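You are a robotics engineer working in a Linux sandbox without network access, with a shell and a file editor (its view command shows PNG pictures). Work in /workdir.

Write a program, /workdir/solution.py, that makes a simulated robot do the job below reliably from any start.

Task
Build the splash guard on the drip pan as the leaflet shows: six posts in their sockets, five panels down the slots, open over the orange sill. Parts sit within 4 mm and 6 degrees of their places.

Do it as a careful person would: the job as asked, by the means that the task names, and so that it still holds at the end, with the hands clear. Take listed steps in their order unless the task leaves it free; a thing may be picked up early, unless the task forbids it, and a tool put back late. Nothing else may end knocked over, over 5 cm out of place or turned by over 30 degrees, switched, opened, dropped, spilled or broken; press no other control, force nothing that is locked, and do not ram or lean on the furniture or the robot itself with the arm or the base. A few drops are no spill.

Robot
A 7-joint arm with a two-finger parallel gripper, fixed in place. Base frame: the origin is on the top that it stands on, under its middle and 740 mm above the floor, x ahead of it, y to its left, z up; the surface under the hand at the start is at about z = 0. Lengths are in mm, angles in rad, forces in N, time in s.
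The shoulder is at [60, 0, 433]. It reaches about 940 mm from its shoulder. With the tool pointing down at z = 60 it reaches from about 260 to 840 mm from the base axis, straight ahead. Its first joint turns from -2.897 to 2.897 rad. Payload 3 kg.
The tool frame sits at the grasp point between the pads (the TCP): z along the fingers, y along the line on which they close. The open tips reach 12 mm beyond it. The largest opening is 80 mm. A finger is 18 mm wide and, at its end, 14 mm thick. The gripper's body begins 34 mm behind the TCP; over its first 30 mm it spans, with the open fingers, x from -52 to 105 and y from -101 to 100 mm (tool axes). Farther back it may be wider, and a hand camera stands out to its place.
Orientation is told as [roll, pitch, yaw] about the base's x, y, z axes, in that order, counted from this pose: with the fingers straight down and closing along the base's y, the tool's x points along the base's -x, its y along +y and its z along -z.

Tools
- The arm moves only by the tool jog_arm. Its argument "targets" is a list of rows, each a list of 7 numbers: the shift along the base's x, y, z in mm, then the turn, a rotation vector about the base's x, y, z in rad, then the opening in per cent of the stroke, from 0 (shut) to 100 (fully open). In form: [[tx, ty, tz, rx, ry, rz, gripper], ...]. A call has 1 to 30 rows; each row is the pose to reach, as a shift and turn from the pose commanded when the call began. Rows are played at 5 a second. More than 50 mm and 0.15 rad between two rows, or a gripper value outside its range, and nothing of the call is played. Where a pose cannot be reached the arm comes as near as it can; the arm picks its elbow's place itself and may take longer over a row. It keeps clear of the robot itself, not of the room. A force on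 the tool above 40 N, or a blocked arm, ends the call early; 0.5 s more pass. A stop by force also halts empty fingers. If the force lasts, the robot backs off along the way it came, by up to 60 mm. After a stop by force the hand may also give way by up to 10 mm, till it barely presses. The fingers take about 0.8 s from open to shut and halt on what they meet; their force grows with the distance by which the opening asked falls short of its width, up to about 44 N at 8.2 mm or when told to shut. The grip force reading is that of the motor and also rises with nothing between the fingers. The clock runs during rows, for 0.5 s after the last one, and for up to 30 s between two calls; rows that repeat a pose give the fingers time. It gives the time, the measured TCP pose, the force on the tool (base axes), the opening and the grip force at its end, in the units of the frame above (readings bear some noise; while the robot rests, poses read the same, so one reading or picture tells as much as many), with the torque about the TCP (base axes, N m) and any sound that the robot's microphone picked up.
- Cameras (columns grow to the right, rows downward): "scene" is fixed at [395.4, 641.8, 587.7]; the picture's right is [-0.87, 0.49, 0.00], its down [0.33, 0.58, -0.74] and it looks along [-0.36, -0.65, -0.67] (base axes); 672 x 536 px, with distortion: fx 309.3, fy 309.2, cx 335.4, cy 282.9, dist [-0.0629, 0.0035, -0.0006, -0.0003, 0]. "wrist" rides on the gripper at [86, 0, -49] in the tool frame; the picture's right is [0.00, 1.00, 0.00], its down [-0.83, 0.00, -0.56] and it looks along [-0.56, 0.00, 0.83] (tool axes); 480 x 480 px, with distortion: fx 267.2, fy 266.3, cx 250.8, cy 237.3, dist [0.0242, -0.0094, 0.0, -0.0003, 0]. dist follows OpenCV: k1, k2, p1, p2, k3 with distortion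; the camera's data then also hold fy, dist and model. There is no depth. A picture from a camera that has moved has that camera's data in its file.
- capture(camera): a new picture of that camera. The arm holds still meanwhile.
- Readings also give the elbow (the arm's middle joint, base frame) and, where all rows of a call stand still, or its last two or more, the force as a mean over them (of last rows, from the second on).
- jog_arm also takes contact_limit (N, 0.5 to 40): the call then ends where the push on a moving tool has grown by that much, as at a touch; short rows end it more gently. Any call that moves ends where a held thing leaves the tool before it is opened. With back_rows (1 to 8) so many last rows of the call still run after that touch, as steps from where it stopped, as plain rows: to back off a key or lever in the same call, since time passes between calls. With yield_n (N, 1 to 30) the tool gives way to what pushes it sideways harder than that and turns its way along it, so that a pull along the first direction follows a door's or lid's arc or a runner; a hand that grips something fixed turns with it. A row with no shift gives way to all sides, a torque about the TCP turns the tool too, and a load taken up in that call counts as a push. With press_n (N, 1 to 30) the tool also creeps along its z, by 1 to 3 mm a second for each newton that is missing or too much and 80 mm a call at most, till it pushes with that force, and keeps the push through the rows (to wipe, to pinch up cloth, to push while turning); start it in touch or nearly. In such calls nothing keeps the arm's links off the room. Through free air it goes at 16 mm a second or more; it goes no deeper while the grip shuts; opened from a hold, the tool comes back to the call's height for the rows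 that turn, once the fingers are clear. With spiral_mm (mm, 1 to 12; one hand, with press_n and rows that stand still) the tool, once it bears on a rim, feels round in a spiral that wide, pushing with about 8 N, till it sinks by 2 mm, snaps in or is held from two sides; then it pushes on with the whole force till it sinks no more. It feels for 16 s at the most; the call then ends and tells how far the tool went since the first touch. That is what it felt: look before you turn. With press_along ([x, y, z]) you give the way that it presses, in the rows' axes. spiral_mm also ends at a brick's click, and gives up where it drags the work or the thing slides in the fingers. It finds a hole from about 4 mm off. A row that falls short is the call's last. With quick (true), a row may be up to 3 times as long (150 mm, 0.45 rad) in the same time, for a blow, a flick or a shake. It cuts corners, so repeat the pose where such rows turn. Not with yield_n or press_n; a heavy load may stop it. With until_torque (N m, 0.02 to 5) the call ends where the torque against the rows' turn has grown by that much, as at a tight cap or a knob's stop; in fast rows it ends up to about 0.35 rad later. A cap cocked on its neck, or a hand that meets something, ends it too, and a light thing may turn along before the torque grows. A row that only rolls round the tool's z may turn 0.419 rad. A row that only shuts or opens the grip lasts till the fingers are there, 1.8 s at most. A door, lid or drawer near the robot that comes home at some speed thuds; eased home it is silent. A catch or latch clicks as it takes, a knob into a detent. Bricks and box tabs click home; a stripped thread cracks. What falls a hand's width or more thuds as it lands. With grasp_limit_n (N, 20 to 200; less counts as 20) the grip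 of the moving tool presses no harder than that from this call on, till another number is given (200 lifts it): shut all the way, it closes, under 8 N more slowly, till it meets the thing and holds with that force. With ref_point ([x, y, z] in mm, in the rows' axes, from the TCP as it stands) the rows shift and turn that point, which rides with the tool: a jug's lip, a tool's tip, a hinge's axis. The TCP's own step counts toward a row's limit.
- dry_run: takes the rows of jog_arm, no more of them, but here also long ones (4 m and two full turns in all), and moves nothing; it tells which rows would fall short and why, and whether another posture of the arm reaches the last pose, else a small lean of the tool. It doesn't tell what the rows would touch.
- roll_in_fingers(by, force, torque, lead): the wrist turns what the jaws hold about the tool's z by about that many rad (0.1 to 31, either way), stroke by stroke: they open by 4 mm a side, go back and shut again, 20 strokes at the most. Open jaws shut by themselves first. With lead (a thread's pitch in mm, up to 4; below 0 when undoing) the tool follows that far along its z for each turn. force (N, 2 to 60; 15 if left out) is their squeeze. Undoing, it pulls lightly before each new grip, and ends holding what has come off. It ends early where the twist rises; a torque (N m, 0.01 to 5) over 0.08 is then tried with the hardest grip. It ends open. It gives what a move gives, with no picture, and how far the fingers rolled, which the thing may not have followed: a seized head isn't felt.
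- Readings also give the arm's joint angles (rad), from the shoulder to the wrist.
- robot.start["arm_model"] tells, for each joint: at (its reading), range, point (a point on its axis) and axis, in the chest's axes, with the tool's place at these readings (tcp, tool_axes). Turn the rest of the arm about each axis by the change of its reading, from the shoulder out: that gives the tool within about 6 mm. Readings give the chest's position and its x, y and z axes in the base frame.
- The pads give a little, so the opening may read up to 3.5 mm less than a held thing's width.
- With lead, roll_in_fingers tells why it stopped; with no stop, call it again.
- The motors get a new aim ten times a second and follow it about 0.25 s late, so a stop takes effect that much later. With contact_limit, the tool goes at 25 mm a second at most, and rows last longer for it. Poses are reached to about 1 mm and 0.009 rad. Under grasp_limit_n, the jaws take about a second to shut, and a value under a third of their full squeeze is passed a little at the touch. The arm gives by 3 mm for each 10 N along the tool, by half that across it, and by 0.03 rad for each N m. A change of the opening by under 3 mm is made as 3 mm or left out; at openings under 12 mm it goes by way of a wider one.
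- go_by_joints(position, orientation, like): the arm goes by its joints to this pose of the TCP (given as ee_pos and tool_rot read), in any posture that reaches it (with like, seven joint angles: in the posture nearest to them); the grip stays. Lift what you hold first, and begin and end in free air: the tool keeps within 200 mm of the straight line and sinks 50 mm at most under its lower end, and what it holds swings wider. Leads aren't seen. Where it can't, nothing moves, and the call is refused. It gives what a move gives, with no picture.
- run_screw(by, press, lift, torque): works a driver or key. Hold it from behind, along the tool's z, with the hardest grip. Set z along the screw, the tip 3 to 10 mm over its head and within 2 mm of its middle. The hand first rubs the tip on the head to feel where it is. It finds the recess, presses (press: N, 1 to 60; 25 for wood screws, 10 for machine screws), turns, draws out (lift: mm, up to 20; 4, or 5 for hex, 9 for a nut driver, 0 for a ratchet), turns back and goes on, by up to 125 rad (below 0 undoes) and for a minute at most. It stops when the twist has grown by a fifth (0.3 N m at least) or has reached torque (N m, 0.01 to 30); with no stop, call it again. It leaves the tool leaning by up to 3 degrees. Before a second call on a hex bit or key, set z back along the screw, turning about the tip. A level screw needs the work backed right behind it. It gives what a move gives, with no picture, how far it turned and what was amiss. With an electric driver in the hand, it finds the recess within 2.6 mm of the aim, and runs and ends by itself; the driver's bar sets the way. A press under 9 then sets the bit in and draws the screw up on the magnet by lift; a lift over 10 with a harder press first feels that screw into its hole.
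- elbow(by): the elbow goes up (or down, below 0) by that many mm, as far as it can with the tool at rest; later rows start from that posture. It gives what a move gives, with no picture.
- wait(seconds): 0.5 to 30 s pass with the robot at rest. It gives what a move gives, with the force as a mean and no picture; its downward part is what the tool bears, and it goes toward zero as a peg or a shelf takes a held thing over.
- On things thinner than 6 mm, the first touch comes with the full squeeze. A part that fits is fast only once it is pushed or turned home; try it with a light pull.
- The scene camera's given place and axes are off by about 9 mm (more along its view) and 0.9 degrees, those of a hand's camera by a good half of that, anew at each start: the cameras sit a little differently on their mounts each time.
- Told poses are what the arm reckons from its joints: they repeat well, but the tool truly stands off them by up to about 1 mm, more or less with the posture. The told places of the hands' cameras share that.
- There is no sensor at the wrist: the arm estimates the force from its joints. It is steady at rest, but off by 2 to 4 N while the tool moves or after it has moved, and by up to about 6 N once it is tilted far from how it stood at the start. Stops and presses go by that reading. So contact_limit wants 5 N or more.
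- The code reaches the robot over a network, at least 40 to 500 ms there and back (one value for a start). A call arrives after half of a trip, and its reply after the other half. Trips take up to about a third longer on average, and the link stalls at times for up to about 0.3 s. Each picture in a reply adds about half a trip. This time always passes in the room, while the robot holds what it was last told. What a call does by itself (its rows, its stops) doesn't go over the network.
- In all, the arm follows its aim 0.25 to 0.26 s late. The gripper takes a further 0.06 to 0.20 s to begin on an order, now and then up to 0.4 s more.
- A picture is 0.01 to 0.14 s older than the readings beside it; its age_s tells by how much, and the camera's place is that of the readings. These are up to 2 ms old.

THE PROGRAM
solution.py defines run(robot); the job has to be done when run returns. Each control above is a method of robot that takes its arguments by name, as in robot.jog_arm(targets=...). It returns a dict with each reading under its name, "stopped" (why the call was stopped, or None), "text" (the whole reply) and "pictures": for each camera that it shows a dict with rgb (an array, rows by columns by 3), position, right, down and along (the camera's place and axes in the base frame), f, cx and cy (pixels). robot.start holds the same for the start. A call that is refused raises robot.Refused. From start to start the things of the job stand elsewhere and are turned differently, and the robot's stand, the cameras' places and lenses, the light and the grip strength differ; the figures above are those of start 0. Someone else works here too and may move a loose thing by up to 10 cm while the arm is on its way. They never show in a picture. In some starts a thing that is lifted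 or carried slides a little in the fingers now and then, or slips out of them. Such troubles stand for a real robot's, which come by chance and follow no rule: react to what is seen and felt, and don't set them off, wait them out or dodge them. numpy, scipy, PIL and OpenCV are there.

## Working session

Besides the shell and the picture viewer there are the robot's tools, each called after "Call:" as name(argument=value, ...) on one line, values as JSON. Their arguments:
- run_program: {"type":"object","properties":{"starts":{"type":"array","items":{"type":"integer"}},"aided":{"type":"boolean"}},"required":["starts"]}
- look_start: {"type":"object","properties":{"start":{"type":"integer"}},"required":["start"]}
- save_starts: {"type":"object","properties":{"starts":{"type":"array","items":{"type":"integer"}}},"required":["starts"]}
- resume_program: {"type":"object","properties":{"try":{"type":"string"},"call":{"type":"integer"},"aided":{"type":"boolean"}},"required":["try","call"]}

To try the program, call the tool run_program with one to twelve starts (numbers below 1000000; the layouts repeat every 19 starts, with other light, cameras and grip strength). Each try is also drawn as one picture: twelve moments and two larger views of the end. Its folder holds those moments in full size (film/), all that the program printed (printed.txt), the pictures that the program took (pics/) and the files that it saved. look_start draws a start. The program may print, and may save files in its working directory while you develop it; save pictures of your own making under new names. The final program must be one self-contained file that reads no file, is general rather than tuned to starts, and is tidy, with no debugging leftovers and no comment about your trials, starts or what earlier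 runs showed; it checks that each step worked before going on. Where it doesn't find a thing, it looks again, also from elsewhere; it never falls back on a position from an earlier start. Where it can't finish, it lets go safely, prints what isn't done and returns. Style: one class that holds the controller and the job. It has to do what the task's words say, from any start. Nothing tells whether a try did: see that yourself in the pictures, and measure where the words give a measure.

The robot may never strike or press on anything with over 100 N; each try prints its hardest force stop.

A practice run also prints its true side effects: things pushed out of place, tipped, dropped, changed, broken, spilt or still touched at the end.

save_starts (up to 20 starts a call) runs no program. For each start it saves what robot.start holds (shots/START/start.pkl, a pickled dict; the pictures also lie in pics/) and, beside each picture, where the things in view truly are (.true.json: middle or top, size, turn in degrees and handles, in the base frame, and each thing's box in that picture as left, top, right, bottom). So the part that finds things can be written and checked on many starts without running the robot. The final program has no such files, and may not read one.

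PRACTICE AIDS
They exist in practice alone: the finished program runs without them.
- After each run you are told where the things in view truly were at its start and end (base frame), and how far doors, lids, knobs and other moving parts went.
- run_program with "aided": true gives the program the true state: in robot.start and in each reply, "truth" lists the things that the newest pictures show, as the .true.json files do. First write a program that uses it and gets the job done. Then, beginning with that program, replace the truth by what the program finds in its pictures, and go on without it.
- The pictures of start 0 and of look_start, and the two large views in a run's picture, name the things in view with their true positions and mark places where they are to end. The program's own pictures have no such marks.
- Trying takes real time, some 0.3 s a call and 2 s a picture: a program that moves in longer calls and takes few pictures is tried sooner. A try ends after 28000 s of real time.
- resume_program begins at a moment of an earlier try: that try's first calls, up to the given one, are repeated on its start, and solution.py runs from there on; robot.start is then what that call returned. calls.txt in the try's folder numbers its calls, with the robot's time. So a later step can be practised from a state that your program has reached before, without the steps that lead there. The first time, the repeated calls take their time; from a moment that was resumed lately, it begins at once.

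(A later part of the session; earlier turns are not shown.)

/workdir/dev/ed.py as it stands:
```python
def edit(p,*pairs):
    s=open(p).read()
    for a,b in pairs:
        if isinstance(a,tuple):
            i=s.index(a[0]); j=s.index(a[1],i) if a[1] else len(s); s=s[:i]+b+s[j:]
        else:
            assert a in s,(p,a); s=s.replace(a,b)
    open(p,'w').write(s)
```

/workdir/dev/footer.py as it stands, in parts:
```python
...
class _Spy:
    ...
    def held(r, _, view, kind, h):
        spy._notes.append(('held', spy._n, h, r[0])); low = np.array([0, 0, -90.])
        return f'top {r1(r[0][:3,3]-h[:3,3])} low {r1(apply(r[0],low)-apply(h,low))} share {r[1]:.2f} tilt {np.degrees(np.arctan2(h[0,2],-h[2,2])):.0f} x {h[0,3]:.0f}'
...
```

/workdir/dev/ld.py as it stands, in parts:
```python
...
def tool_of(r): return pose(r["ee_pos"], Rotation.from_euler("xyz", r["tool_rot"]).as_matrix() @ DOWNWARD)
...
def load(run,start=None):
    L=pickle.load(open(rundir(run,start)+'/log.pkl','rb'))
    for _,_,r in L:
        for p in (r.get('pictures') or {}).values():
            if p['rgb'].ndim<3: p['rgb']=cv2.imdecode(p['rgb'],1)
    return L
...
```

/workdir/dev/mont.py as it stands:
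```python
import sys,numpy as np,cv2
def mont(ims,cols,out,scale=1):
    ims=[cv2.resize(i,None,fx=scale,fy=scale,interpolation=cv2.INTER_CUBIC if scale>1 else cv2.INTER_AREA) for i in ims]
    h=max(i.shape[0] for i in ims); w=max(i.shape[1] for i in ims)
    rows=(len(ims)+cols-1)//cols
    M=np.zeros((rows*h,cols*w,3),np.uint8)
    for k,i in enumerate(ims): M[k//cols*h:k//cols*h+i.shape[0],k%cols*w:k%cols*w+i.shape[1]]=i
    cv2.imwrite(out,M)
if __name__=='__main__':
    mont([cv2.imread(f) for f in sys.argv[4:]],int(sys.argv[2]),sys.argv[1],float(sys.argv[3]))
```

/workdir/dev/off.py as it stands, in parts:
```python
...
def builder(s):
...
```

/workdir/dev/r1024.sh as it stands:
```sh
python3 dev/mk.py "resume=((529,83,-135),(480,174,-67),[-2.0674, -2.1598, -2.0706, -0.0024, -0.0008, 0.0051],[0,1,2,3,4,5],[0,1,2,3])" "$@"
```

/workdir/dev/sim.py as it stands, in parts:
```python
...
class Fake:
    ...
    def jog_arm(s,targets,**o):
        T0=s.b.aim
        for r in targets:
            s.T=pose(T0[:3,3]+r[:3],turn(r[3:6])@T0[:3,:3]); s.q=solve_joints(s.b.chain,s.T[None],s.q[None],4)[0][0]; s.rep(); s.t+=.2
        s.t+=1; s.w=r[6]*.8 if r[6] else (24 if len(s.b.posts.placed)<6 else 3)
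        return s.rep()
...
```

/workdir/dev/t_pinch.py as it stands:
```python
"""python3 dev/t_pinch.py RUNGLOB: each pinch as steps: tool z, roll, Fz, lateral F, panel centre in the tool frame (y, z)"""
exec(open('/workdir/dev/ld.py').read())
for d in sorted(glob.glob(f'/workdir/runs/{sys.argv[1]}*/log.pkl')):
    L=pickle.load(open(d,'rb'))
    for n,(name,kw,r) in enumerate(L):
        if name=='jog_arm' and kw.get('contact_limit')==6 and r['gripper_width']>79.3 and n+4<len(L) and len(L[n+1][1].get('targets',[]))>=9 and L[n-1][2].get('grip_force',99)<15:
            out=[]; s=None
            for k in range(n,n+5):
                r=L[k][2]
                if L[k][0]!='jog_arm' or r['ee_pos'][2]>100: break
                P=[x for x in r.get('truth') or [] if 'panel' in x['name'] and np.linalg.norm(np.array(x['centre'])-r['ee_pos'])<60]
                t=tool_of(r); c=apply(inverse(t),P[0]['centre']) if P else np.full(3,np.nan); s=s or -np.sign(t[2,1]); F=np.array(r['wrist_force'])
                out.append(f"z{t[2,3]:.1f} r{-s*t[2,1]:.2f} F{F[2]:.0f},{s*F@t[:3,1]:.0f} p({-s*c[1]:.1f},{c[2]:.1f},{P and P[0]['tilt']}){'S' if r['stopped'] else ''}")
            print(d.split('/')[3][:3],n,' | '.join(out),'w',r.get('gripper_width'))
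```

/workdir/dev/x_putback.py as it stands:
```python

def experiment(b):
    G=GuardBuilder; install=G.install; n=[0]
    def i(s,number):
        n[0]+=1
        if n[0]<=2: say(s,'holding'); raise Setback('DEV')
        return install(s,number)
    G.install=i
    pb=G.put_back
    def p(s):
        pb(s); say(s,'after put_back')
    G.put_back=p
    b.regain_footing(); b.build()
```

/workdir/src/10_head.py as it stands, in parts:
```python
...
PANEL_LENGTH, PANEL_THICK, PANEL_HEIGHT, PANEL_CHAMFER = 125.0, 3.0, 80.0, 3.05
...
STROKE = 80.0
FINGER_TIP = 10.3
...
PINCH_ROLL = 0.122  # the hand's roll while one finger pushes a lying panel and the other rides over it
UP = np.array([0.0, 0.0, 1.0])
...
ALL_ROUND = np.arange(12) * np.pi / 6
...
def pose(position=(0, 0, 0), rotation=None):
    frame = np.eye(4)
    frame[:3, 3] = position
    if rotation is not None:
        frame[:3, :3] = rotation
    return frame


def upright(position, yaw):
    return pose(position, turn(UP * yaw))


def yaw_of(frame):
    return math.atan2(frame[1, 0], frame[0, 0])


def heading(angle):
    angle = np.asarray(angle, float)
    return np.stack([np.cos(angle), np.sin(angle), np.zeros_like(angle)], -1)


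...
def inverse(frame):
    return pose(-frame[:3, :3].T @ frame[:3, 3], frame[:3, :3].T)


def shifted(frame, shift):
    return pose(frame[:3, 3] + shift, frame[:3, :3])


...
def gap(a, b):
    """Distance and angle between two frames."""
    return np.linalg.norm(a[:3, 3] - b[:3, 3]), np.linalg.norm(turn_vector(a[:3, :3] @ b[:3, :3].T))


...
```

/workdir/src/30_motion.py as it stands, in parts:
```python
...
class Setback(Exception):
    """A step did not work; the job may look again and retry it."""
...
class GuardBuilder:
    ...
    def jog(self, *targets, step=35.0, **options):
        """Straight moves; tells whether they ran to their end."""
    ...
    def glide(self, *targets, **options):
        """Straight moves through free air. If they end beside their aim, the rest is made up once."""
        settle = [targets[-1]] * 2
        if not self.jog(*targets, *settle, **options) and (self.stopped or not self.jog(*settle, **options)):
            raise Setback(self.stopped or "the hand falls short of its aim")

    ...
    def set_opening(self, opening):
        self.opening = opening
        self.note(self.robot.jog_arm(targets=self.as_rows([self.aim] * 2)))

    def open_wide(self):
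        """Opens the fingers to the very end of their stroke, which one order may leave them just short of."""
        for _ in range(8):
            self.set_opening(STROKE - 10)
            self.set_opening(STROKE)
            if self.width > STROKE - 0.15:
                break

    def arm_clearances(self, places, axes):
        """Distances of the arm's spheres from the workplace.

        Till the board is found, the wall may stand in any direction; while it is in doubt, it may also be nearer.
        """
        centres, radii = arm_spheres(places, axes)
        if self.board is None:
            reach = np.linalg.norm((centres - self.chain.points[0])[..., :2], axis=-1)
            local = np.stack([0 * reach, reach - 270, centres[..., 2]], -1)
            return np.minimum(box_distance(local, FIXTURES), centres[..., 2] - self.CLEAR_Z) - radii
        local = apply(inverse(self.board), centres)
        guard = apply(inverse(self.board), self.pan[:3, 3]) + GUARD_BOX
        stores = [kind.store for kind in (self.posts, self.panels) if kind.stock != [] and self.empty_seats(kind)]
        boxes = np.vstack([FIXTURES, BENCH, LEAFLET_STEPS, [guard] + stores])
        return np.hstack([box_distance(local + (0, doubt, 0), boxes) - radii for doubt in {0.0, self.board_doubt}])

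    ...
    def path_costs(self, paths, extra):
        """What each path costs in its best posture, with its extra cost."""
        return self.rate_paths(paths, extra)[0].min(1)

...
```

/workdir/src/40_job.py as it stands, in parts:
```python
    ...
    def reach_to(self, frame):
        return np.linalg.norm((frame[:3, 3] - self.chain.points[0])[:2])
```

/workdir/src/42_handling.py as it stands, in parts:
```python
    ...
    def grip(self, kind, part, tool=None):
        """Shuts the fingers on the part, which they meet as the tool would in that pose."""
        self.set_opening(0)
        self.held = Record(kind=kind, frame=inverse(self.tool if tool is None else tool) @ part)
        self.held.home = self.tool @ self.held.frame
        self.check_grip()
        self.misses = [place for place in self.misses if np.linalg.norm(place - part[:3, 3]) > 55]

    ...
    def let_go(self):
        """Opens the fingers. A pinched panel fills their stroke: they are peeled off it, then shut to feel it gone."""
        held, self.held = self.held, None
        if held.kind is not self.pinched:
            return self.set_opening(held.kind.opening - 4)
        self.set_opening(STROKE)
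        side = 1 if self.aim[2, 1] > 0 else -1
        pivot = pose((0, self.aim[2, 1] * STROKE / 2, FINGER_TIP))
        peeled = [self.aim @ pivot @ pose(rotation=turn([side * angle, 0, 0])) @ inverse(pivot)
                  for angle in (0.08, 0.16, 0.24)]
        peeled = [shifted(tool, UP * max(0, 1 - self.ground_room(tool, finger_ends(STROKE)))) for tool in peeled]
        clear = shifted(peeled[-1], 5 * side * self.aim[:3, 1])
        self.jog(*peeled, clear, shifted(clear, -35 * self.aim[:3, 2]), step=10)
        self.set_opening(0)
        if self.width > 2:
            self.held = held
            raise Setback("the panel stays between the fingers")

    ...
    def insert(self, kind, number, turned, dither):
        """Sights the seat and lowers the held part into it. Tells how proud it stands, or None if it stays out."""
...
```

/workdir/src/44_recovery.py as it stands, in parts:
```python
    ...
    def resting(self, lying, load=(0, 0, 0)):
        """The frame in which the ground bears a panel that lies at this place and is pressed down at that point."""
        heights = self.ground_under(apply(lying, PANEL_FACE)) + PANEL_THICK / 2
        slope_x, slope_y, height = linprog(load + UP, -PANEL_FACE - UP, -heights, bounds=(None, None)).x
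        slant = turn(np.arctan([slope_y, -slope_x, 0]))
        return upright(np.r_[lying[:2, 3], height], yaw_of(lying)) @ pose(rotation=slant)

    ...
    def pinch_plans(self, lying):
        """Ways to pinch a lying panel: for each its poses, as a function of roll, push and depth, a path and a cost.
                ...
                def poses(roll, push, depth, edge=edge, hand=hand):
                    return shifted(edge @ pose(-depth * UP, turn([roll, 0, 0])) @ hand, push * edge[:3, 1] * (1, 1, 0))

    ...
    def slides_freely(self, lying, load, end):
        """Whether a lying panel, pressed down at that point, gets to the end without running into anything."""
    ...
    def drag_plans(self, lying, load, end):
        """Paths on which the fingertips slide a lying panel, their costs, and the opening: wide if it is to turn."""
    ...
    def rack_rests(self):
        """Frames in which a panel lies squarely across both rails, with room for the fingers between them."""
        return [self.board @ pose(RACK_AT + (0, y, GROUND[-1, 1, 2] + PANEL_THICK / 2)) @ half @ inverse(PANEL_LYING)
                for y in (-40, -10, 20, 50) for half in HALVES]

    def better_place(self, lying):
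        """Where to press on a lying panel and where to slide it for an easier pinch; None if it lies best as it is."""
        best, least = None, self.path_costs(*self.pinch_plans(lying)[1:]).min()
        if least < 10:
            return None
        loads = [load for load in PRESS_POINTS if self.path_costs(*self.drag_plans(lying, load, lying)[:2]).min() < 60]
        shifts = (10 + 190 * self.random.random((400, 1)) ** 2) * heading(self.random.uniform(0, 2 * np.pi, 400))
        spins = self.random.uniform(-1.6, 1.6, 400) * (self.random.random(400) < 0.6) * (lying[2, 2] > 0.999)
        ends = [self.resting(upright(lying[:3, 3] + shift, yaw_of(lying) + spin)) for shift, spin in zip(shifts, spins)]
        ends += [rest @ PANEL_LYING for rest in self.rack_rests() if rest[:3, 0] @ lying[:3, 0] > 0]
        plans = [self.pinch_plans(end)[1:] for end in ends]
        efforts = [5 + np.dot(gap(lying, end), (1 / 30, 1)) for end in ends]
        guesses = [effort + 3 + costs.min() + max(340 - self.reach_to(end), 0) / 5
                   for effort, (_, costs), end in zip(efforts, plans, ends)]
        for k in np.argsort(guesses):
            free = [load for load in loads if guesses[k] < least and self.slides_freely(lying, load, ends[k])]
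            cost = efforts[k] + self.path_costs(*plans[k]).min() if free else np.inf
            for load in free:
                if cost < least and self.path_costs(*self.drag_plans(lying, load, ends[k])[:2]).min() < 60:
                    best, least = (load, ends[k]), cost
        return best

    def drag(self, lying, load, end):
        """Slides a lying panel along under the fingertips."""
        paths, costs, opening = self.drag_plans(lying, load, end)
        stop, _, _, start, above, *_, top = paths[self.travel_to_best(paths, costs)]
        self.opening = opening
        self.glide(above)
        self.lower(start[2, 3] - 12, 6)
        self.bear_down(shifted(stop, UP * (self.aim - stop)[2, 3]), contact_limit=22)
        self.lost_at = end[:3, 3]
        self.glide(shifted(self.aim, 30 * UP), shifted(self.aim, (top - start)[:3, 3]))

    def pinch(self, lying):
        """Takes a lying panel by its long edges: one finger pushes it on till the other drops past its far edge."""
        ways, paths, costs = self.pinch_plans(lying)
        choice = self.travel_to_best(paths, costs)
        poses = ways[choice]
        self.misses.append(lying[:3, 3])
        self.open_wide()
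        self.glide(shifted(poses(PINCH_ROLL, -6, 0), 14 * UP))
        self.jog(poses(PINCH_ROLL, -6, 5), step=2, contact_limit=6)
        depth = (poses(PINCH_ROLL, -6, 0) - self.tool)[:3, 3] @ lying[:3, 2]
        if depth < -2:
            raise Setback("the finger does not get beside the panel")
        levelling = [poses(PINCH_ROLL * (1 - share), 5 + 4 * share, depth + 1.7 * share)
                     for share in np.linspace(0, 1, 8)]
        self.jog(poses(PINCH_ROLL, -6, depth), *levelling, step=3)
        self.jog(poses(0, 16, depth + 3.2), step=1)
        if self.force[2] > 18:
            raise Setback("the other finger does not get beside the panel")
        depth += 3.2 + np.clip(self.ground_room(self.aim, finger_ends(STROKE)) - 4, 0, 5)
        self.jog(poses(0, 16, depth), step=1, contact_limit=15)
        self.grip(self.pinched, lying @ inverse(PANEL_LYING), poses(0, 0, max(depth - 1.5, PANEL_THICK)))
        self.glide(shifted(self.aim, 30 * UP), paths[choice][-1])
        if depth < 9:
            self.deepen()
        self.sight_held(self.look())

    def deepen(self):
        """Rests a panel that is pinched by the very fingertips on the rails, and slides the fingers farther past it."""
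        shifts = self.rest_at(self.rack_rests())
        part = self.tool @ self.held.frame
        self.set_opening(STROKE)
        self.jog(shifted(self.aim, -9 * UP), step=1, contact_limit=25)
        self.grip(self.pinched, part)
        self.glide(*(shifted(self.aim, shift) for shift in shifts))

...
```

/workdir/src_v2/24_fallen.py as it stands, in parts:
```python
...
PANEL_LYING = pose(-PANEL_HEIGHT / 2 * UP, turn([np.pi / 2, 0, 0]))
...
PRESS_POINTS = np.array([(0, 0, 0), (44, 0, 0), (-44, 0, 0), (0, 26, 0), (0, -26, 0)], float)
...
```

```bash
cd /workdir && grep -E '^  #(17[0-9]|18[0-9]|19[0-3]) ' runs/072_start1024/printed.txt | sed 's/q=.*//' | cut -c1-110; python3 - <<'E'
exec(open('/workdir/dev/ld.py').read())
L=load(72,1024); print(L[190][2]['tool_rot']); L=load(68,1024); print(L[215][2]['tool_rot'],L[315][2]['tool_rot'])
# opening errors per order
import collections
for run,st in ((72,1024),(67,1024),(56,125),(56,130)):
    L=load(run,st); g=100; w=80; out=[]
    for name,kw,r in L:
        if name=='jog_arm':
            t=kw['targets'][-1][6]
            if t!=g and t>0: out.append(f"{w:.0f}>{t*.8:.0f}:{r['gripper_width']-t*.8:+.1f}")
            g=t
        w=r.get('gripper_width',w)
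    print(run,' '.join(out[:26]))
E
```

```text
  #170 dry_run every row is in reach
  #171 jog t=1180.6 p=[451.3, 176.9, 153.1] F=[0.5, -0.7, -1.3] w=69.6 
  #172 jog t=1181.9 p=[451.3, 176.8, 153.1] F=[0.5, -0.7, -1.4] w=79.5 
  #173 jog t=1183.2 p=[451.3, 176.8, 153.0] F=[0.5, -0.7, -1.4] w=69.6 
  #174 jog t=1184.5 p=[451.3, 176.8, 153.0] F=[0.4, -0.7, -1.4] w=79.5 
  #175 jog t=1185.8 p=[451.3, 176.8, 152.9] F=[0.5, -0.7, -1.3] w=69.6 
  #176 jog t=1187.0 p=[451.3, 176.8, 152.9] F=[0.5, -0.7, -1.3] w=79.5 
  #177 jog t=1188.3 p=[451.3, 176.7, 152.9] F=[0.5, -0.6, -1.4] w=69.6 
  #178 jog t=1189.8 p=[451.3, 176.7, 152.8] F=[0.5, -0.7, -1.4] w=79.5 
  #179 jog t=1191.1 p=[451.3, 176.7, 152.8] F=[0.4, -0.7, -1.4] w=69.6 
  #180 jog t=1192.4 p=[451.3, 176.7, 152.8] F=[0.4, -0.7, -1.4] w=79.5 
  #181 jog t=1193.7 p=[451.3, 176.7, 153.2] F=[1.2, -1.1, -1.1] w=69.6 
  #182 jog t=1195.0 p=[451.3, 176.6, 153.2] F=[1.1, -1.1, -1.1] w=79.5 
  #183 jog t=1196.3 p=[451.3, 176.6, 153.1] F=[1.2, -1.1, -1.1] w=69.6 
  #184 jog t=1197.6 p=[451.3, 176.6, 153.1] F=[1.2, -1.1, -1.1] w=79.5 
  #185 jog t=1198.9 p=[451.3, 176.6, 153.1] F=[1.2, -1.1, -1.1] w=69.6 
  #186 jog t=1200.2 p=[451.3, 176.5, 153.0] F=[1.2, -1.1, -1.1] w=79.5 
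  #187 jog t=1202.1 p=[451.5, 177.2, 47.5] F=[0.3, 0.5, 0.6] w=79.5 
  #188 jog t=1204.8 p=[451.7, 177.1, 32.9] F=[0.9, 0.8, 0.9] w=79.5 
  #189 jog t=1208.0 p=[463.7, 164.9, 28.8] F=[-0.1, 2.1, 4.5] w=79.5 
  #190 jog t=1210.2 p=[468.8, 161.3, 28.4] F=[-0.7, 1.6, 10.3] w=79.2 
  #191 jog t=1211.2 p=[468.9, 161.1, 28.4] F=[-0.5, 1.3, 10.1] w=79.2 
  #192 jog t=1212.8 p=[468.9, 161.6, 29.3] F=[0.6, 3.5, 11.0] w=0.0 
  #193 jog t=1214.8 p=[467.6, 159.7, 215.4] F=[0.7, 0.0, -1.5] w=0.0 
[0.012, 0.005, -2.368]
[-0.007, -0.002, -1.033] [0.012, 0.0, 0.909]
72 0>70:-0.4 70>80:-0.5 80>70:-0.4 70>80:-0.5 80>70:-0.4 70>80:-0.5 80>70:-0.4 70>80:-0.5 80>70:-0.4 70>80:-0.5 80>70:-0.4 70>80:-0.5 80>70:-0.4 70>80:-0.5 80>70:-0.4 70>80:-0.5
67 80>44:+0.1 24>40:-0.1 40>44:-0.2 24>40:-0.1 40>44:-0.2 24>40:-0.1 40>44:-0.2 24>40:-0.1 40>44:-0.2 24>40:-0.1 40>44:-0.2 24>40:-0.1 40>26:-0.2 3>22:-0.1 22>26:+0.1 3>22:-0.1 22>26:+0.1 3>22:-0.1 22>26:+0.1 3>22:-0.1 22>26:+0.1 3>22:-0.1
56 80>44:-0.1 24>40:-0.2 40>44:-0.1 24>40:-0.2 40>44:-0.1 24>40:-0.2 40>44:-0.1 24>40:-0.2 40>44:-0.1 24>40:-0.2 40>44:-0.1 24>40:-0.2 40>26:+0.0 3>22:+0.1 22>26:+0.0 3>22:+0.1 22>26:+0.0 3>22:+0.1 22>26:+0.0 3>9:+0.9 0>26:+0.0 3>22:+0.1 22>80:-0.2 79>80:+0.1
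56 80>44:+0.0 24>40:-0.1 40>44:-0.1 24>40:-0.1 40>44:-0.1 24>40:-0.1 40>44:-0.1 24>40:-0.1 40>44:-0.1 24>40:-0.1 40>44:-0.1 24>40:-0.1 40>26:-0.1 3>22:+0.0 22>26:+0.0 3>22:+0.0 22>26:+0.0 3>9:+1.0 0>26:+0.0 3>22:+0.0 22>26:+0.0 3>22:+0.0 22>80:+0.0 79>80:+0.0
```

```bash
cd /workdir && python3 - <<'E'
exec(open('/workdir/dev/ld.py').read())
for d in sorted(glob.glob(f'/workdir/runs/0[2-7]*/log.pkl')):
    L=pickle.load(open(d,'rb')); out=[]
    for n,(name,kw,r) in enumerate(L):
        if name=='jog_arm' and kw.get('contact_limit')==6 and r['gripper_width']>79.3 and n+4<len(L) and len(L[n+1][1].get('targets',[]))>=9 and L[n-1][2].get('grip_force',99)<15:
            p=L[n-1][2]; out.append(f"[y_z {tool_of(r)[2,1]:+.2f} w{p['gripper_width']} t{p['time']:.0f} Fz{L[n+1][2]['wrist_force'][2]:.0f}]")
    if out: print(d.split('/')[3],' '.join(out))
E
```

```text
037_start43 [y_z +0.11 w79.8 t579 Fz14] [y_z +0.11 w79.8 t670 Fz1]
042_start49 [y_z +0.12 w79.9 t624 Fz-0]
043_start38 [y_z +0.12 w79.8 t541 Fz14]
046_start59 [y_z -0.12 w79.5 t517 Fz2]
055_start118 [y_z +0.13 w79.4 t674 Fz17]
055_start122 [y_z +0.12 w80.0 t420 Fz4]
056_start125 [y_z +0.12 w79.8 t475 Fz20]
056_start128 [y_z +0.12 w79.6 t524 Fz2]
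056_start130 [y_z +0.12 w80.0 t403 Fz2]
056_start131 [y_z +0.12 w79.9 t528 Fz1]
056_start133 [y_z +0.12 w79.9 t740 Fz0]
058_start127 [y_z +0.13 w79.6 t548 Fz17] [y_z +0.12 w79.6 t624 Fz2]
059_start127 [y_z -0.12 w79.6 t505 Fz8]
061_start138 [y_z +0.12 w80.0 t588 Fz-1]
063_start133 [y_z +0.12 w79.9 t754 Fz2]
068_start1024 [y_z +0.12 w79.5 t556 Fz16] [y_z -0.12 w79.8 t964 Fz6] [y_z +0.12 w79.5 t1249 Fz6]
070_start1024 [y_z +0.12 w79.5 t565 Fz17] [y_z +0.12 w79.8 t877 Fz2] [y_z -0.12 w80.1 t967 Fz1] [y_z +0.12 w80.1 t1069 Fz2] [y_z +0.12 w80.1 t1170 Fz1] [y_z +0.13 w80.1 t1473 Fz1]
071_start1024 [y_z +0.12 w79.5 t546 Fz16] [y_z +0.12 w79.8 t809 Fz-0] [y_z -0.12 w79.5 t893 Fz18] [y_z -0.12 w80.1 t1028 Fz0] [y_z -0.12 w79.5 t1121 Fz16] [y_z -0.12 w80.1 t1264 Fz-1]
072_start1024 [y_z +0.12 w79.5 t1202 Fz4]
```

```bash
cd /workdir && cat > solution.py <<'E'
def run(robot):
    def o(w,n=2): return robot.jog_arm(targets=[[0,0,0,0,0,0,w/.8]]*n)['gripper_width']
    for seq in ([70,80]*3,[0,80]*8,[0,70,80,70,80]*3,[0,40,80]*4,[0,26,44,60,76,80]*2,[40,80]*4,[20,80]*4,[0,80,76,80,60,80,40,80,20,80,10,80]*2):
        print(' '.join(f'{w}:{o(w)}' for w in seq))
E
```

```text
(no output)
```

Call:
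run_program(starts=[1024], aided=true)

```text
start 1024: the program ran to its end; ended at 160 s after 101 calls; force stops 0; side effects: none; picture: runs/073_start1024/film.png
truly, at the start (base frame, mm): hexagonal drip pan middle [479.0, 174.0, 27.0], turned -67.0 degrees; slotted corner post middle [755.0, 380.0, 60.0], turned -135.0 degrees; slotted corner post middle [709.0, 334.0, 60.0], turned -110.0 degrees; slotted corner post middle [663.0, 288.0, 60.0], turned -85.0 degrees; slotted corner post middle [819.0, 317.0, 60.0], turned -60.0 degrees; slotted corner post middle [773.0, 271.0, 60.0], turned -35.0 degrees; slotted corner post middle [727.0, 225.0, 60.0], turned -10.0 degrees; guard panel middle [246.0, -58.0, 48.0], turned -135.0 degrees; guard panel middle [280.0, -92.0, 48.0], turned -135.0 degrees; guard panel middle [314.0, -126.0, 48.0], turned -135.0 degrees; guard panel middle [348.0, -160.0, 48.0], turned -135.0 degrees; guard panel middle [382.0, -194.0, 48.0], turned -135.0 degrees; splash guard kit board middle [529.0, 83.0, 14.0], turned -135.0 degrees
truly, at the end (base frame, mm): hexagonal drip pan middle [479.0, 174.0, 27.0], turned -67.0 degrees; slotted corner post middle [755.0, 380.0, 60.0], turned -135.0 degrees; slotted corner post middle [709.0, 334.0, 60.0], turned -110.0 degrees; slotted corner post middle [663.0, 288.0, 60.0], turned -85.0 degrees; slotted corner post middle [819.0, 317.0, 60.0], turned -60.0 degrees; slotted corner post middle [773.0, 271.0, 60.0], turned -35.0 degrees; slotted corner post middle [727.0, 225.0, 60.0], turned -10.0 degrees; guard panel middle [246.0, -58.0, 48.0], turned -135.0 degrees; guard panel middle [280.0, -92.0, 48.0], turned -135.0 degrees; guard panel middle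 [314.0, -126.0, 48.0], turned -135.0 degrees; guard panel middle [348.0, -160.0, 48.0], turned -135.0 degrees; guard panel middle [382.0, -194.0, 48.0], turned -135.0 degrees; splash guard kit board middle [529.0, 83.0, 14.0], turned -135.0 degrees
70:69.9 80:80.1 70:69.9 80:80.1 70:69.9 80:80.1
0:0.0 80:79.8 0:0.0 80:80.1 0:0.0 80:79.5 0:0.0 80:80.1 0:0.0 80:80.1 0:0.0 80:79.8 0:0.0 80:80.1 0:0.0 80:80.1
0:0.0 70:70.5 80:80.1 70:69.9 80:80.1 0:0.0 70:69.6 80:79.5 70:69.6 80:79.5 0:0.0 70:69.9 80:80.1 70:69.9 80:80.1
0:0.0 40:39.9 80:80.1 0:0.0 40:39.9 80:80.1 0:0.0 40:39.9 80:80.1 0:0.0 40:39.9 80:80.1
0:0.0 26:26.1 44:44.1 60:60.0 76:75.9 80:80.1 0:0.0 26:26.1 44:44.1 60:60.0 76:75.9 80:80.1
40:39.9 80:80.1 40:39.9 80:80.1 40:39.9 80:80.1 40:39.9 80:80.1
20:20.1 80:79.5 20:20.1 80:80.1 20:20.1 80:80.1 20:20.4 80:80.1
0:0.0 80:79.5 76:75.6 80:79.5 60:59.7 80:79.5 40:39.6 80:79.5 20:20.4 80:80.1 10:9.3 80:79.5 0:0.0 80:80.1 76:75.9 80:80.1 60:60.0 80:80.1 40:39.9 80:80.1 20:20.1 80:80.1 10:10.2 80:79.5
```

```bash
cd /workdir && python3 - <<'E'
import sys; sys.path.insert(0,'dev')
from ed import edit
edit('src/30_motion.py',
 (('    def open_wide','    def arm_clearances(self'),'''    def open_wide(self):
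        """Opens the fingers to their very end, in two steps: one long stroke may leave them just short of it."""
        for opening in (0, STROKE / 2, STROKE):
            self.set_opening(opening)

'''))
E
cat src/*.py > solution.py
cat > dev/t_inpan.py <<'E'
exec(open('/workdir/dev/off.py').read())
b,posts,panels=builder(1024%19); b.posts.stock=b.panels.stock=[]; b.posts.placed.update(range(6)); b.panels.placed.update(range(4))
print(b.pan[:3,3],np.degrees(yaw_of(b.pan)))
for yaw in range(0,180,10):
    row=[]
    for off in ((0,0),(0,8),(0,-8),(0,16),(0,-16),(15,0),(-15,0)):
        e=b.resting(b.pan@upright((0,0,0),np.radians(yaw))@pose((*off,0))); w,p,c=b.pinch_plans(e)
        row.append(f'{c.min():5.1f}/{b.path_costs(p,c).min():5.1f}')
    e=b.resting(b.pan@upright((0,0,0),np.radians(yaw)))
    print(yaw,*row,' twist',[round(b.path_costs(*b.drag_plans(e,PRESS_POINTS[0],e@upright((0,0,0),a))[:2]).min()) if np.isfinite(b.path_costs(*b.drag_plans(e,PRESS_POINTS[0],e@upright((0,0,0),a))[:2]).min()) else None for a in (-.5,.5)])
E
python3 dev/t_inpan.py
```

```text
[479. 174.  34.] -126.99999999999999
0   inf/  inf   inf/  inf  13.5/ 15.4   inf/  inf  12.3/ 13.5   inf/  inf   inf/  inf  twist [2, 1]
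10   inf/  inf   inf/  inf  14.5/ 16.4   inf/  inf   inf/  inf   inf/  inf   inf/  inf  twist [1, 1]
20   inf/  inf   inf/  inf   inf/  inf   inf/  inf   inf/  inf   inf/  inf   inf/  inf  twist [1, 2]
30   inf/  inf   inf/  inf   inf/  inf   inf/  inf   inf/  inf   inf/  inf   inf/  inf  twist [1, 1]
40   inf/  inf   inf/  inf   inf/  inf   inf/  inf   inf/  inf   inf/  inf   inf/  inf  twist [2, 1]
50   inf/  inf   inf/  inf  14.5/ 16.4   inf/  inf   inf/  inf   inf/  inf   inf/  inf  twist [1, 1]
60   inf/  inf   inf/  inf  13.5/ 15.3   inf/  inf  12.3/ 13.4   inf/  inf   inf/  inf  twist [1, 2]
70   inf/  inf   inf/  inf  14.5/ 16.2   inf/  inf   inf/  inf   inf/  inf   inf/  inf  twist [2, 2]
80   inf/  inf   inf/  inf   inf/  inf   inf/  inf   inf/  inf   inf/  inf   inf/  inf  twist [2, 3]
90   inf/  inf   inf/  inf   inf/  inf   inf/  inf   inf/  inf   inf/  inf   inf/  inf  twist [2, 3]
100   inf/  inf   inf/  inf   inf/  inf   inf/  inf   inf/  inf   inf/  inf   inf/  inf  twist [3, 3]
110   inf/  inf   inf/  inf   inf/  inf   inf/  inf   inf/  inf   inf/  inf   inf/  inf  twist [3, 3]
120   inf/  inf   inf/  inf   inf/  inf   inf/  inf   inf/  inf   inf/  inf   inf/  inf  twist [3, 3]
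130   inf/  inf   inf/  inf   inf/  inf   inf/  inf   inf/  inf   inf/  inf   inf/  inf  twist [3, 3]
140   inf/  inf   inf/  inf   inf/  inf   inf/  inf   inf/  inf   inf/  inf   inf/  inf  twist [3, 3]
150   inf/  inf   inf/  inf   inf/  inf   inf/  inf   inf/  inf   inf/  inf   inf/  inf  twist [3, 2]
160   inf/  inf   inf/  inf   inf/  inf   inf/  inf   inf/  inf   inf/  inf   inf/  inf  twist [3, 2]
170   inf/  inf  14.5/ 16.2   inf/  inf   inf/  inf   inf/  inf   inf/  inf   inf/  inf  twist [2, 2]
```

```bash
cd /workdir && python3 - <<'E'
import sys; sys.path.insert(0,'dev')
from ed import edit
edit('src/44_recovery.py',
 (('    def better_place','    def drag(self'),'''    def slide_ends(self, lying):
        """Where a lying panel might be slid: a spread of places round it, the rack, and the roomiest in the pan."""
        shifts = (10 + 190 * self.random.random((400, 1)) ** 2) * heading(self.random.uniform(0, 2 * np.pi, 400))
        spins = self.random.uniform(-1.6, 1.6, 400) * (self.random.random(400) < 0.6) * (lying[2, 2] > 0.999)
        ends = [upright(lying[:3, 3] + shift, yaw_of(lying) + spin) for shift, spin in zip(shifts, spins)]
        ends += [rest @ PANEL_LYING for rest in self.rack_rests()]
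        ends += [self.pan @ upright(13 * way * heading(yaw + np.pi / 2), yaw)
                 for yaw in ALL_ROUND[::2] for way in (-1, 1)]
        return [self.resting(end) for end in ends if end[:3, 0] @ lying[:3, 0] > -0.03]

    def drag_point(self, lying, loads, end):
        """The first of these points of a lying panel by which it can be slid to the end, or None."""
        return next((load for load in loads if self.slides_freely(lying, load, end)
                     and self.path_costs(*self.drag_plans(lying, load, end)[:2]).min() < 60), None)

    def better_place(self, lying):
        """Where to press on a lying panel and where to slide it for an easier pinch; None if it lies best as it is.

        If no single slide allows a pinch, the panel goes to the middle of the pan, where there is room to turn it.
        """
        best, least = None, self.path_costs(*self.pinch_plans(lying)[1:]).min()
        if least < 10:
            return None
        loads = [load for load in PRESS_POINTS if self.path_costs(*self.drag_plans(lying, load, lying)[:2]).min() < 60]
        ends = self.slide_ends(lying)
        plans = [self.pinch_plans(end)[1:] for end in ends]
        efforts = [5 + np.dot(gap(lying, end), (1 / 30, 1)) for end in ends]
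        guesses = [effort + 3 + costs.min() + max(340 - self.reach_to(end), 0) / 5
                   for effort, (_, costs), end in zip(efforts, plans, ends)]
        for k in np.argsort(guesses):
            load = self.drag_point(lying, loads, ends[k]) if guesses[k] < least else None
            cost = np.inf if load is None else efforts[k] + self.path_costs(*plans[k]).min()
            if cost < least:
                best, least = (load, ends[k]), cost
        if np.isfinite(least):
            return best
        middle = self.resting(upright(self.pan[:3, 3], yaw_of(lying)))
        load = self.drag_point(lying, loads, middle)
        return None if load is None else (load, middle)

'''))
E
python3 dev/wrap.py; sh dev/r1024.sh
```

```text
DROPS=[]
STOP=99
RESUME=((529,83,-135),(480,174,-67),[-2.0674, -2.1598, -2.0706, -0.0024, -0.0008, 0.0051],[0,1,2,3,4,5],[0,1,2,3])
```

Call:
resume_program(try="066_start1024", call=373, aided=true)

```text
start 1024: the program ran to its end; ended at 1371 s after 277 calls; force stops 0; side effects: none; picture: runs/074_start1024/film.png
truly, at the start (base frame, mm): hexagonal drip pan middle [479.0, 174.0, 27.0], turned -67.0 degrees; slotted corner post middle [755.0, 380.0, 60.0], turned -135.0 degrees; slotted corner post middle [709.0, 334.0, 60.0], turned -110.0 degrees; slotted corner post middle [663.0, 288.0, 60.0], turned -85.0 degrees; slotted corner post middle [819.0, 317.0, 60.0], turned -60.0 degrees; slotted corner post middle [773.0, 271.0, 60.0], turned -35.0 degrees; slotted corner post middle [727.0, 225.0, 60.0], turned -10.0 degrees; guard panel middle [246.0, -58.0, 48.0], turned -135.0 degrees; guard panel middle [280.0, -92.0, 48.0], turned -135.0 degrees; guard panel middle [314.0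, -126.0, 48.0], turned -135.0 degrees; guard panel middle [348.0, -160.0, 48.0], turned -135.0 degrees; guard panel middle [382.0, -194.0, 48.0], turned -135.0 degrees; splash guard kit board middle [529.0, 83.0, 14.0], turned -135.0 degrees
truly, at the end (base frame, mm): hexagonal drip pan middle [476.0, 177.0, 27.0], turned -67.0 degrees; slotted corner post middle [342.0, 194.0, 66.0], turned 53.0 degrees; slotted corner post middle [395.0, 70.0, 66.0], turned 113.0 degrees; slotted corner post middle [528.0, 53.0, 66.0], turned 173.0 degrees; slotted corner post middle [423.0, 302.0, 66.0], turned -127.0 degrees; slotted corner post middle [557.0, 285.0, 66.0], turned -67.0 degrees; slotted corner post middle [610.0, 160.0, 66.0], turned -7.0 degrees; guard panel middle [492.0, 293.0, 72.0], turned -7.0 degrees; guard panel middle [584.0, 223.0, 72.0], turned -67.0 degrees; guard panel middle [462.0, 61.0, 72.0], turned -7.0 degrees; guard panel middle [383.0, 248.0, 72.0], turned -127.0 degrees; guard panel middle [570.0, 107.0, 72.0], turned -127.0 degrees; splash guard kit board middle [529.0, 83.0, 14.0], turned -135.0 degrees; splash guard leaflet middle [718.0, -106.0, 133.0], turned -135.0 degrees
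```

```bash
cd /workdir && grep -v -E '^  #|^survey|^inspect' runs/074_start1024/printed.txt | cut -c1-160 | grep -v '^ *$'; python3 dev/t_pinch.py 074
```

```text
find_pan@3 [0.0, 0.0, 0.0] [0.0, 0.0, 0.0]
search_fallen@17 n=3 ([230.5, -20.9, 39.5], [-54.1, -3.3, 42.5]) mark 0.50 truth ([425.0, 154.0, 33.0], 90, -159.0)
search_fallen@36 n=3 ([211.5, -10.7, 85.0], [44.3, -24.5, -65.0]) mark 0.58 truth ([425.0, 154.0, 33.0], 90, -159.0)
search_fallen@36 n=3 ([207.3, -53.7, 48.7], [-2.4, -54.7, -42.9]) mark 0.44 truth ([425.0, 154.0, 33.0], 90, -159.0)
search_fallen@46 n=3 ([294.1, -122.9, 19.8], [6.6, -0.6, 133.4]) mark 0.38 truth ([425.0, 154.0, 33.0], 90, -159.0)
search_fallen@53 n=3 ([424.8, 153.8, 33.2], [-0.0, -13.7, -158.5]) mark 0.99 truth ([425.0, 154.0, 33.0], 90, -159.0)
search_fallen@59 n=3 ([424.5, 154.7, 33.2], [-1.3, 14.5, 21.0]) mark 0.99 truth ([425.0, 154.0, 33.0], 90, -159.0)
drag@66 w=0.0
search_fallen@76 n=3 ([458.0, 166.7, 17.8], [1.8, -1.7, -155.9]) mark 0.98 truth ([458.0, 166.0, 16.0], 90, -157.0)
search_fallen@82 n=3 ([458.1, 167.0, 17.1], [-0.6, -0.3, 23.7]) mark 0.99 truth ([458.0, 166.0, 16.0], 90, -157.0)
drag@89 w=59.4
search_fallen@100 n=3 ([469.5, 180.3, 14.8], [-1.1, 0.3, 52.2]) mark 0.99 truth ([469.0, 180.0, 16.0], 90, -128.0)
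search_fallen@106 n=3 ([469.3, 179.9, 16.8], [0.6, -0.1, -127.2]) mark 0.99 truth ([469.0, 180.0, 16.0], 90, -128.0)
Setback: the panel is not in the fingers.
find_pan@120 [-1.0, 0.5, 0.0] [0.0, 0.0, -0.0]
search_fallen@130 n=3 ([436.7, 206.8, 17.2], [-0.7, 0.6, -127.2]) mark 1.00 truth ([437.0, 206.0, 16.0], 90, -127.0)
search_fallen@136 n=3 ([435.8, 207.1, 15.6], [1.4, -0.2, -126.8]) mark 1.00 truth ([437.0, 206.0, 16.0], 90, -127.0)
drag@142 w=0.0
search_fallen@153 n=3 ([483.1, 200.9, 15.5], [0.7, -1.3, -126.6]) mark 0.99 truth ([482.0, 200.0, 16.0], 90, -127.0)
search_fallen@159 n=3 ([481.6, 200.9, 16.1], [-2.4, 0.2, 53.2]) mark 0.99 truth ([482.0, 200.0, 16.0], 90, -127.0)
drag@166 w=0.0
search_fallen@177 n=3 ([468.6, 198.2, 15.7], [0.0, 0.0, -126.9]) mark 0.99 truth ([468.0, 199.0, 16.0], 90, -127.0)
search_fallen@183 n=3 ([468.4, 198.6, 16.2], [-1.4, 0.9, 52.9]) mark 0.99 truth ([468.0, 199.0, 16.0], 90, -127.0)
drag@190 w=0.0
search_fallen@200 n=3 ([459.5, 200.2, 16.0], [-0.1, 2.0, 51.9]) mark 0.99 truth ([458.0, 200.0, 16.0], 90, -127.0)
search_fallen@206 n=3 ([458.8, 200.2, 17.9], [-1.0, 0.4, 52.3]) mark 0.99 truth ([458.0, 200.0, 16.0], 90, -127.0)
deepen@228 w=78.9
fit_held@229 top [0.4, 0.2, 0.0] low [0.5, 0.3, -0.7] share 0.75 tilt 54 x 1
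pinch@229 w=78.9
sight_corners@232 4:[0.9, -1.5] 5:[0.5, -1.3]
fit_held@237 top [-1.7, -0.0, 0.0] low [-1.5, -0.0, 0.2] share 0.67 tilt -169 x 1
insert@239 proud 41.7
lower@249 press 0.9
Setback: the panel is not seen in its seat.
find_pan@260 [-2.7, -6.8, 0.0] [0.0, 0.0, 0.1]
find_pan@262 [0.3, -0.4, 0.0] [0.0, 0.0, 0.1]
The splash guard is built.
cpu 272
074 113 z32.7 r0.12 F1,1 p(6.4,18.6,90)S | z28.7 r0.01 F5,2 p(1.3,13.7,90) | z28.6 r0.01 F10,4 p(1.7,12.6,91) | z28.5 r0.01 F10,3 p(1.4,12.5,91) | z29.1 r-0.00 F12,-1 p(25.1,14.1,90) w 0.0
074 213 z32.7 r0.12 F2,-1 p(4.9,18.4,90)S | z26.3 r-0.00 F5,2 p(0.3,11.3,90) | z26.4 r-0.00 F5,5 p(0.4,11.4,90) | z26.4 r-0.00 F5,5 p(0.4,11.4,90) | z26.2 r-0.00 F5,2 p(0.4,11.2,90) w 78.9
```

```bash
cd /workdir && python3 - <<'E'
import sys; sys.path.insert(0,'dev')
from ed import edit
edit('src/44_recovery.py',
 (('        levelling = [poses','        self.glide(shifted(self.aim, 30 * UP), paths'),'''        levelling = [poses(PINCH_ROLL * (1 - share), 10 + 5 * share, depth + 1.7 * share)
                     for share in np.linspace(0, 1, 8)]
        self.jog(poses(PINCH_ROLL, -6, depth), *levelling, step=3)
        self.jog(poses(0, 16, depth + 6), step=1)
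        before, depth = depth, (poses(0, 16, 0) - self.tool)[:3, 3] @ lying[:3, 2]
        if depth < before + 0.5:
            raise Setback("the other finger does not get beside the panel")
        self.jog(poses(0, 16, depth + 1))
        self.grip(self.pinched, lying @ inverse(PANEL_LYING), poses(0, 0, max(depth, PANEL_THICK)))
'''),
 ("        if depth < 9:\n","        if depth < 7:\n"),
 ("shifted(self.aim, -9 * UP), step=1","shifted(self.aim, -8 * UP), step=1"))
edit('src/42_handling.py',
 ("pivot = pose((0, self.aim[2, 1] * STROKE / 2, FINGER_TIP))","pivot = pose((held.frame @ PANEL_LYING)[2, 3] * UP)"),
 ("for angle in (0.08, 0.16, 0.24)]","for angle in (0.05, 0.1, 0.2, 0.3)]"),
 ("clear = shifted(peeled[-1], 5 * side * self.aim[:3, 1])","clear = shifted(peeled[-1], self.aim[:3, :3] @ (0, 7 * side, -5))"),
 ("shifted(clear, -35 * self.aim[:3, 2])","shifted(clear, -32 * self.aim[:3, 2])"))
E
python3 dev/wrap.py; sed -n '/def let_go/,/def rest_at/p' src/42_handling.py; sed -i 's/n\[0\]<=2/n[0]<=1/' dev/x_putback.py; sh dev/r1024.sh extra=dev/x_putback.py
```

```text
    def let_go(self):
        """Opens the fingers. A pinched panel fills their stroke: they are peeled off it, then shut to feel it gone."""
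        held, self.held = self.held, None
        if held.kind is not self.pinched:
            return self.set_opening(held.kind.opening - 4)
        self.set_opening(STROKE)
        side = 1 if self.aim[2, 1] > 0 else -1
        pivot = pose((held.frame @ PANEL_LYING)[2, 3] * UP)
        peeled = [self.aim @ pivot @ pose(rotation=turn([side * angle, 0, 0])) @ inverse(pivot)
                  for angle in (0.05, 0.1, 0.2, 0.3)]
        peeled = [shifted(tool, UP * max(0, 1 - self.ground_room(tool, finger_ends(STROKE)))) for tool in peeled]
        clear = shifted(peeled[-1], self.aim[:3, :3] @ (0, 7 * side, -5))
        self.jog(*peeled, clear, shifted(clear, -32 * self.aim[:3, 2]), step=10)
        self.set_opening(0)
        if self.width > 2:
            self.held = held
            raise Setback("the panel stays between the fingers")

    def rest_at(self, frames):
DROPS=[]
STOP=99
RESUME=((529,83,-135),(480,174,-67),[-2.0674, -2.1598, -2.0706, -0.0024, -0.0008, 0.0051],[0,1,2,3,4,5],[0,1,2,3])
```

Call:
resume_program(try="066_start1024", call=373, aided=true)

```text
start 1024: the program ran to its end; ended at 1176 s after 216 calls; force stops 0; side effects: none; picture: runs/075_start1024/film.png
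truly, at the start (base frame, mm): hexagonal drip pan middle [479.0, 174.0, 27.0], turned -67.0 degrees; slotted corner post middle [755.0, 380.0, 60.0], turned -135.0 degrees; slotted corner post middle [709.0, 334.0, 60.0], turned -110.0 degrees; slotted corner post middle [663.0, 288.0, 60.0], turned -85.0 degrees; slotted corner post middle [819.0, 317.0, 60.0], turned -60.0 degrees; slotted corner post middle [773.0, 271.0, 60.0], turned -35.0 degrees; slotted corner post middle [727.0, 225.0, 60.0], turned -10.0 degrees; guard panel middle [246.0, -58.0, 48.0], turned -135.0 degrees; guard panel middle [280.0, -92.0, 48.0], turned -135.0 degrees; guard panel middle [314.0, -126.0, 48.0], turned -135.0 degrees; guard panel middle [348.0, -160.0, 48.0], turned -135.0 degrees; guard panel middle [382.0, -194.0, 48.0], turned -135.0 degrees; splash guard kit board middle [529.0, 83.0, 14.0], turned -135.0 degrees
truly, at the end (base frame, mm): hexagonal drip pan middle [480.0, 174.0, 27.0], turned -67.0 degrees; slotted corner post middle [345.0, 190.0, 66.0], turned 53.0 degrees; slotted corner post middle [399.0, 66.0, 66.0], turned 113.0 degrees; slotted corner post middle [532.0, 50.0, 66.0], turned 173.0 degrees; slotted corner post middle [427.0, 299.0, 66.0], turned -127.0 degrees; slotted corner post middle [561.0, 282.0, 66.0], turned -67.0 degrees; slotted corner post middle [614.0, 157.0, 66.0], turned -7.0 degrees; guard panel middle [494.0, 290.0, 72.0], turned -7.0 degrees; guard panel middle [588.0, 220.0, 72.0], turned -67.0 degrees; guard panel middle [466.0, 58.0, 72.0], turned -7.0 degrees; guard panel middle [387.0, 245.0, 72.0], turned 53.0 degrees; guard panel middle [574.0, 104.0, 72.0], turned -127.0 degrees; splash guard kit board middle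 [529.0, 83.0, 14.0], turned -135.0 degrees
```

```bash
cd /workdir && grep -v -E '^  #|^survey|^inspect|^search' runs/075_start1024/printed.txt | cut -c1-160 | grep -v '^ *$'; python3 dev/t_pinch.py 075
```

```text
find_pan@3 [0.0, 0.0, 0.0] [0.0, 0.0, 0.0]
drag@47 w=0.0
drag@71 w=59.4
deepen@109 w=78.9
fit_held@110 top [1.1, 0.1, 0.1] low [1.1, 0.1, 0.0] share 0.76 tilt 180 x 0
pinch@110 w=78.9
sight_corners@113 4:[-0.3, -0.2] 5:[-0.4, -0.0]
holding [337.7 280.5 282.7] w 78.9 F [ 2.4  0.2 -0.5]  | [339.0, 280.0, 278.0] -37.0 90 [276.0, 279.0]
Setback: DEV.
set_down@125 w=0.0
put_back@125 done
after put_back [ 356.5 -166.5  179.6] w 0.0 F [ 1.2 -0.3 -0.4]  | [346.0, -166.0, 30.0] -135.0 90 [28.0, 31.0]
find_pan@128 [-2.1, 0.3, 0.0] [0.0, 0.0, 0.2]
ODD 157 ['stopped in row 4: the held thing left the tool; the commanded pose is now the measured one']
Setback: stopped in row 4: the held thing left the tool; the commanded pose is now the measured one.
find_pan@160 [-0.7, -0.8, 0.0] [0.0, 0.0, 0.0]
fit_held@193 top [0.9, 0.1, -1.3] low [1.0, 0.1, -1.3] share 0.78 tilt 54 x 0
pinch@193 w=78.9
sight_corners@196 1:[-1.5, -2.1] 4:[-0.4, -1.9] 5:[-1.1, -1.4]
fit_held@200 top [0.0, -0.1, 0.0] low [-0.1, -0.1, 0.1] share 0.65 tilt -136 x 1
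insert@202 proud 41.5
lower@212 press 1.7
install@214 == panel 4
find_pan@216 [-2.0, 0.1, 0.0] [0.0, 0.0, 0.2]
The splash guard is built.
cpu 147
075 94 z32.9 r0.12 F0,2 p(6.2,18.8,90)S | z26.6 r0.00 F0,1 p(-0.5,11.6,90) | z26.3 r0.00 F12,1 p(-0.5,11.3,90) | z26.3 r0.00 F3,3 p(-0.1,11.3,90) | z26.2 r0.00 F6,1 p(0.1,11.2,90) w 78.9
075 152 z43.1 r0.12 F-0,1 p(6.3,14.0,90) | z37.0 r0.00 F0,0 p(0.1,7.0,90) | z32.4 r0.00 F2,1 p(0.4,2.4,90) | z31.5 r0.00 F2,-0 p(0.3,1.5,90) | z31.3 r0.00 F0,2 p(0.2,1.3,90) w 78.9
075 187 z42.6 r0.12 F1,-0 p(6.5,13.5,90) | z36.6 r0.00 F1,1 p(0.3,6.6,90) | z32.3 r0.00 F1,1 p(0.1,2.3,90) | z31.1 r0.00 F2,0 p(0.4,1.1,90) | z31.0 r0.00 F2,-0 p(0.3,1.0,90) w 78.9
```

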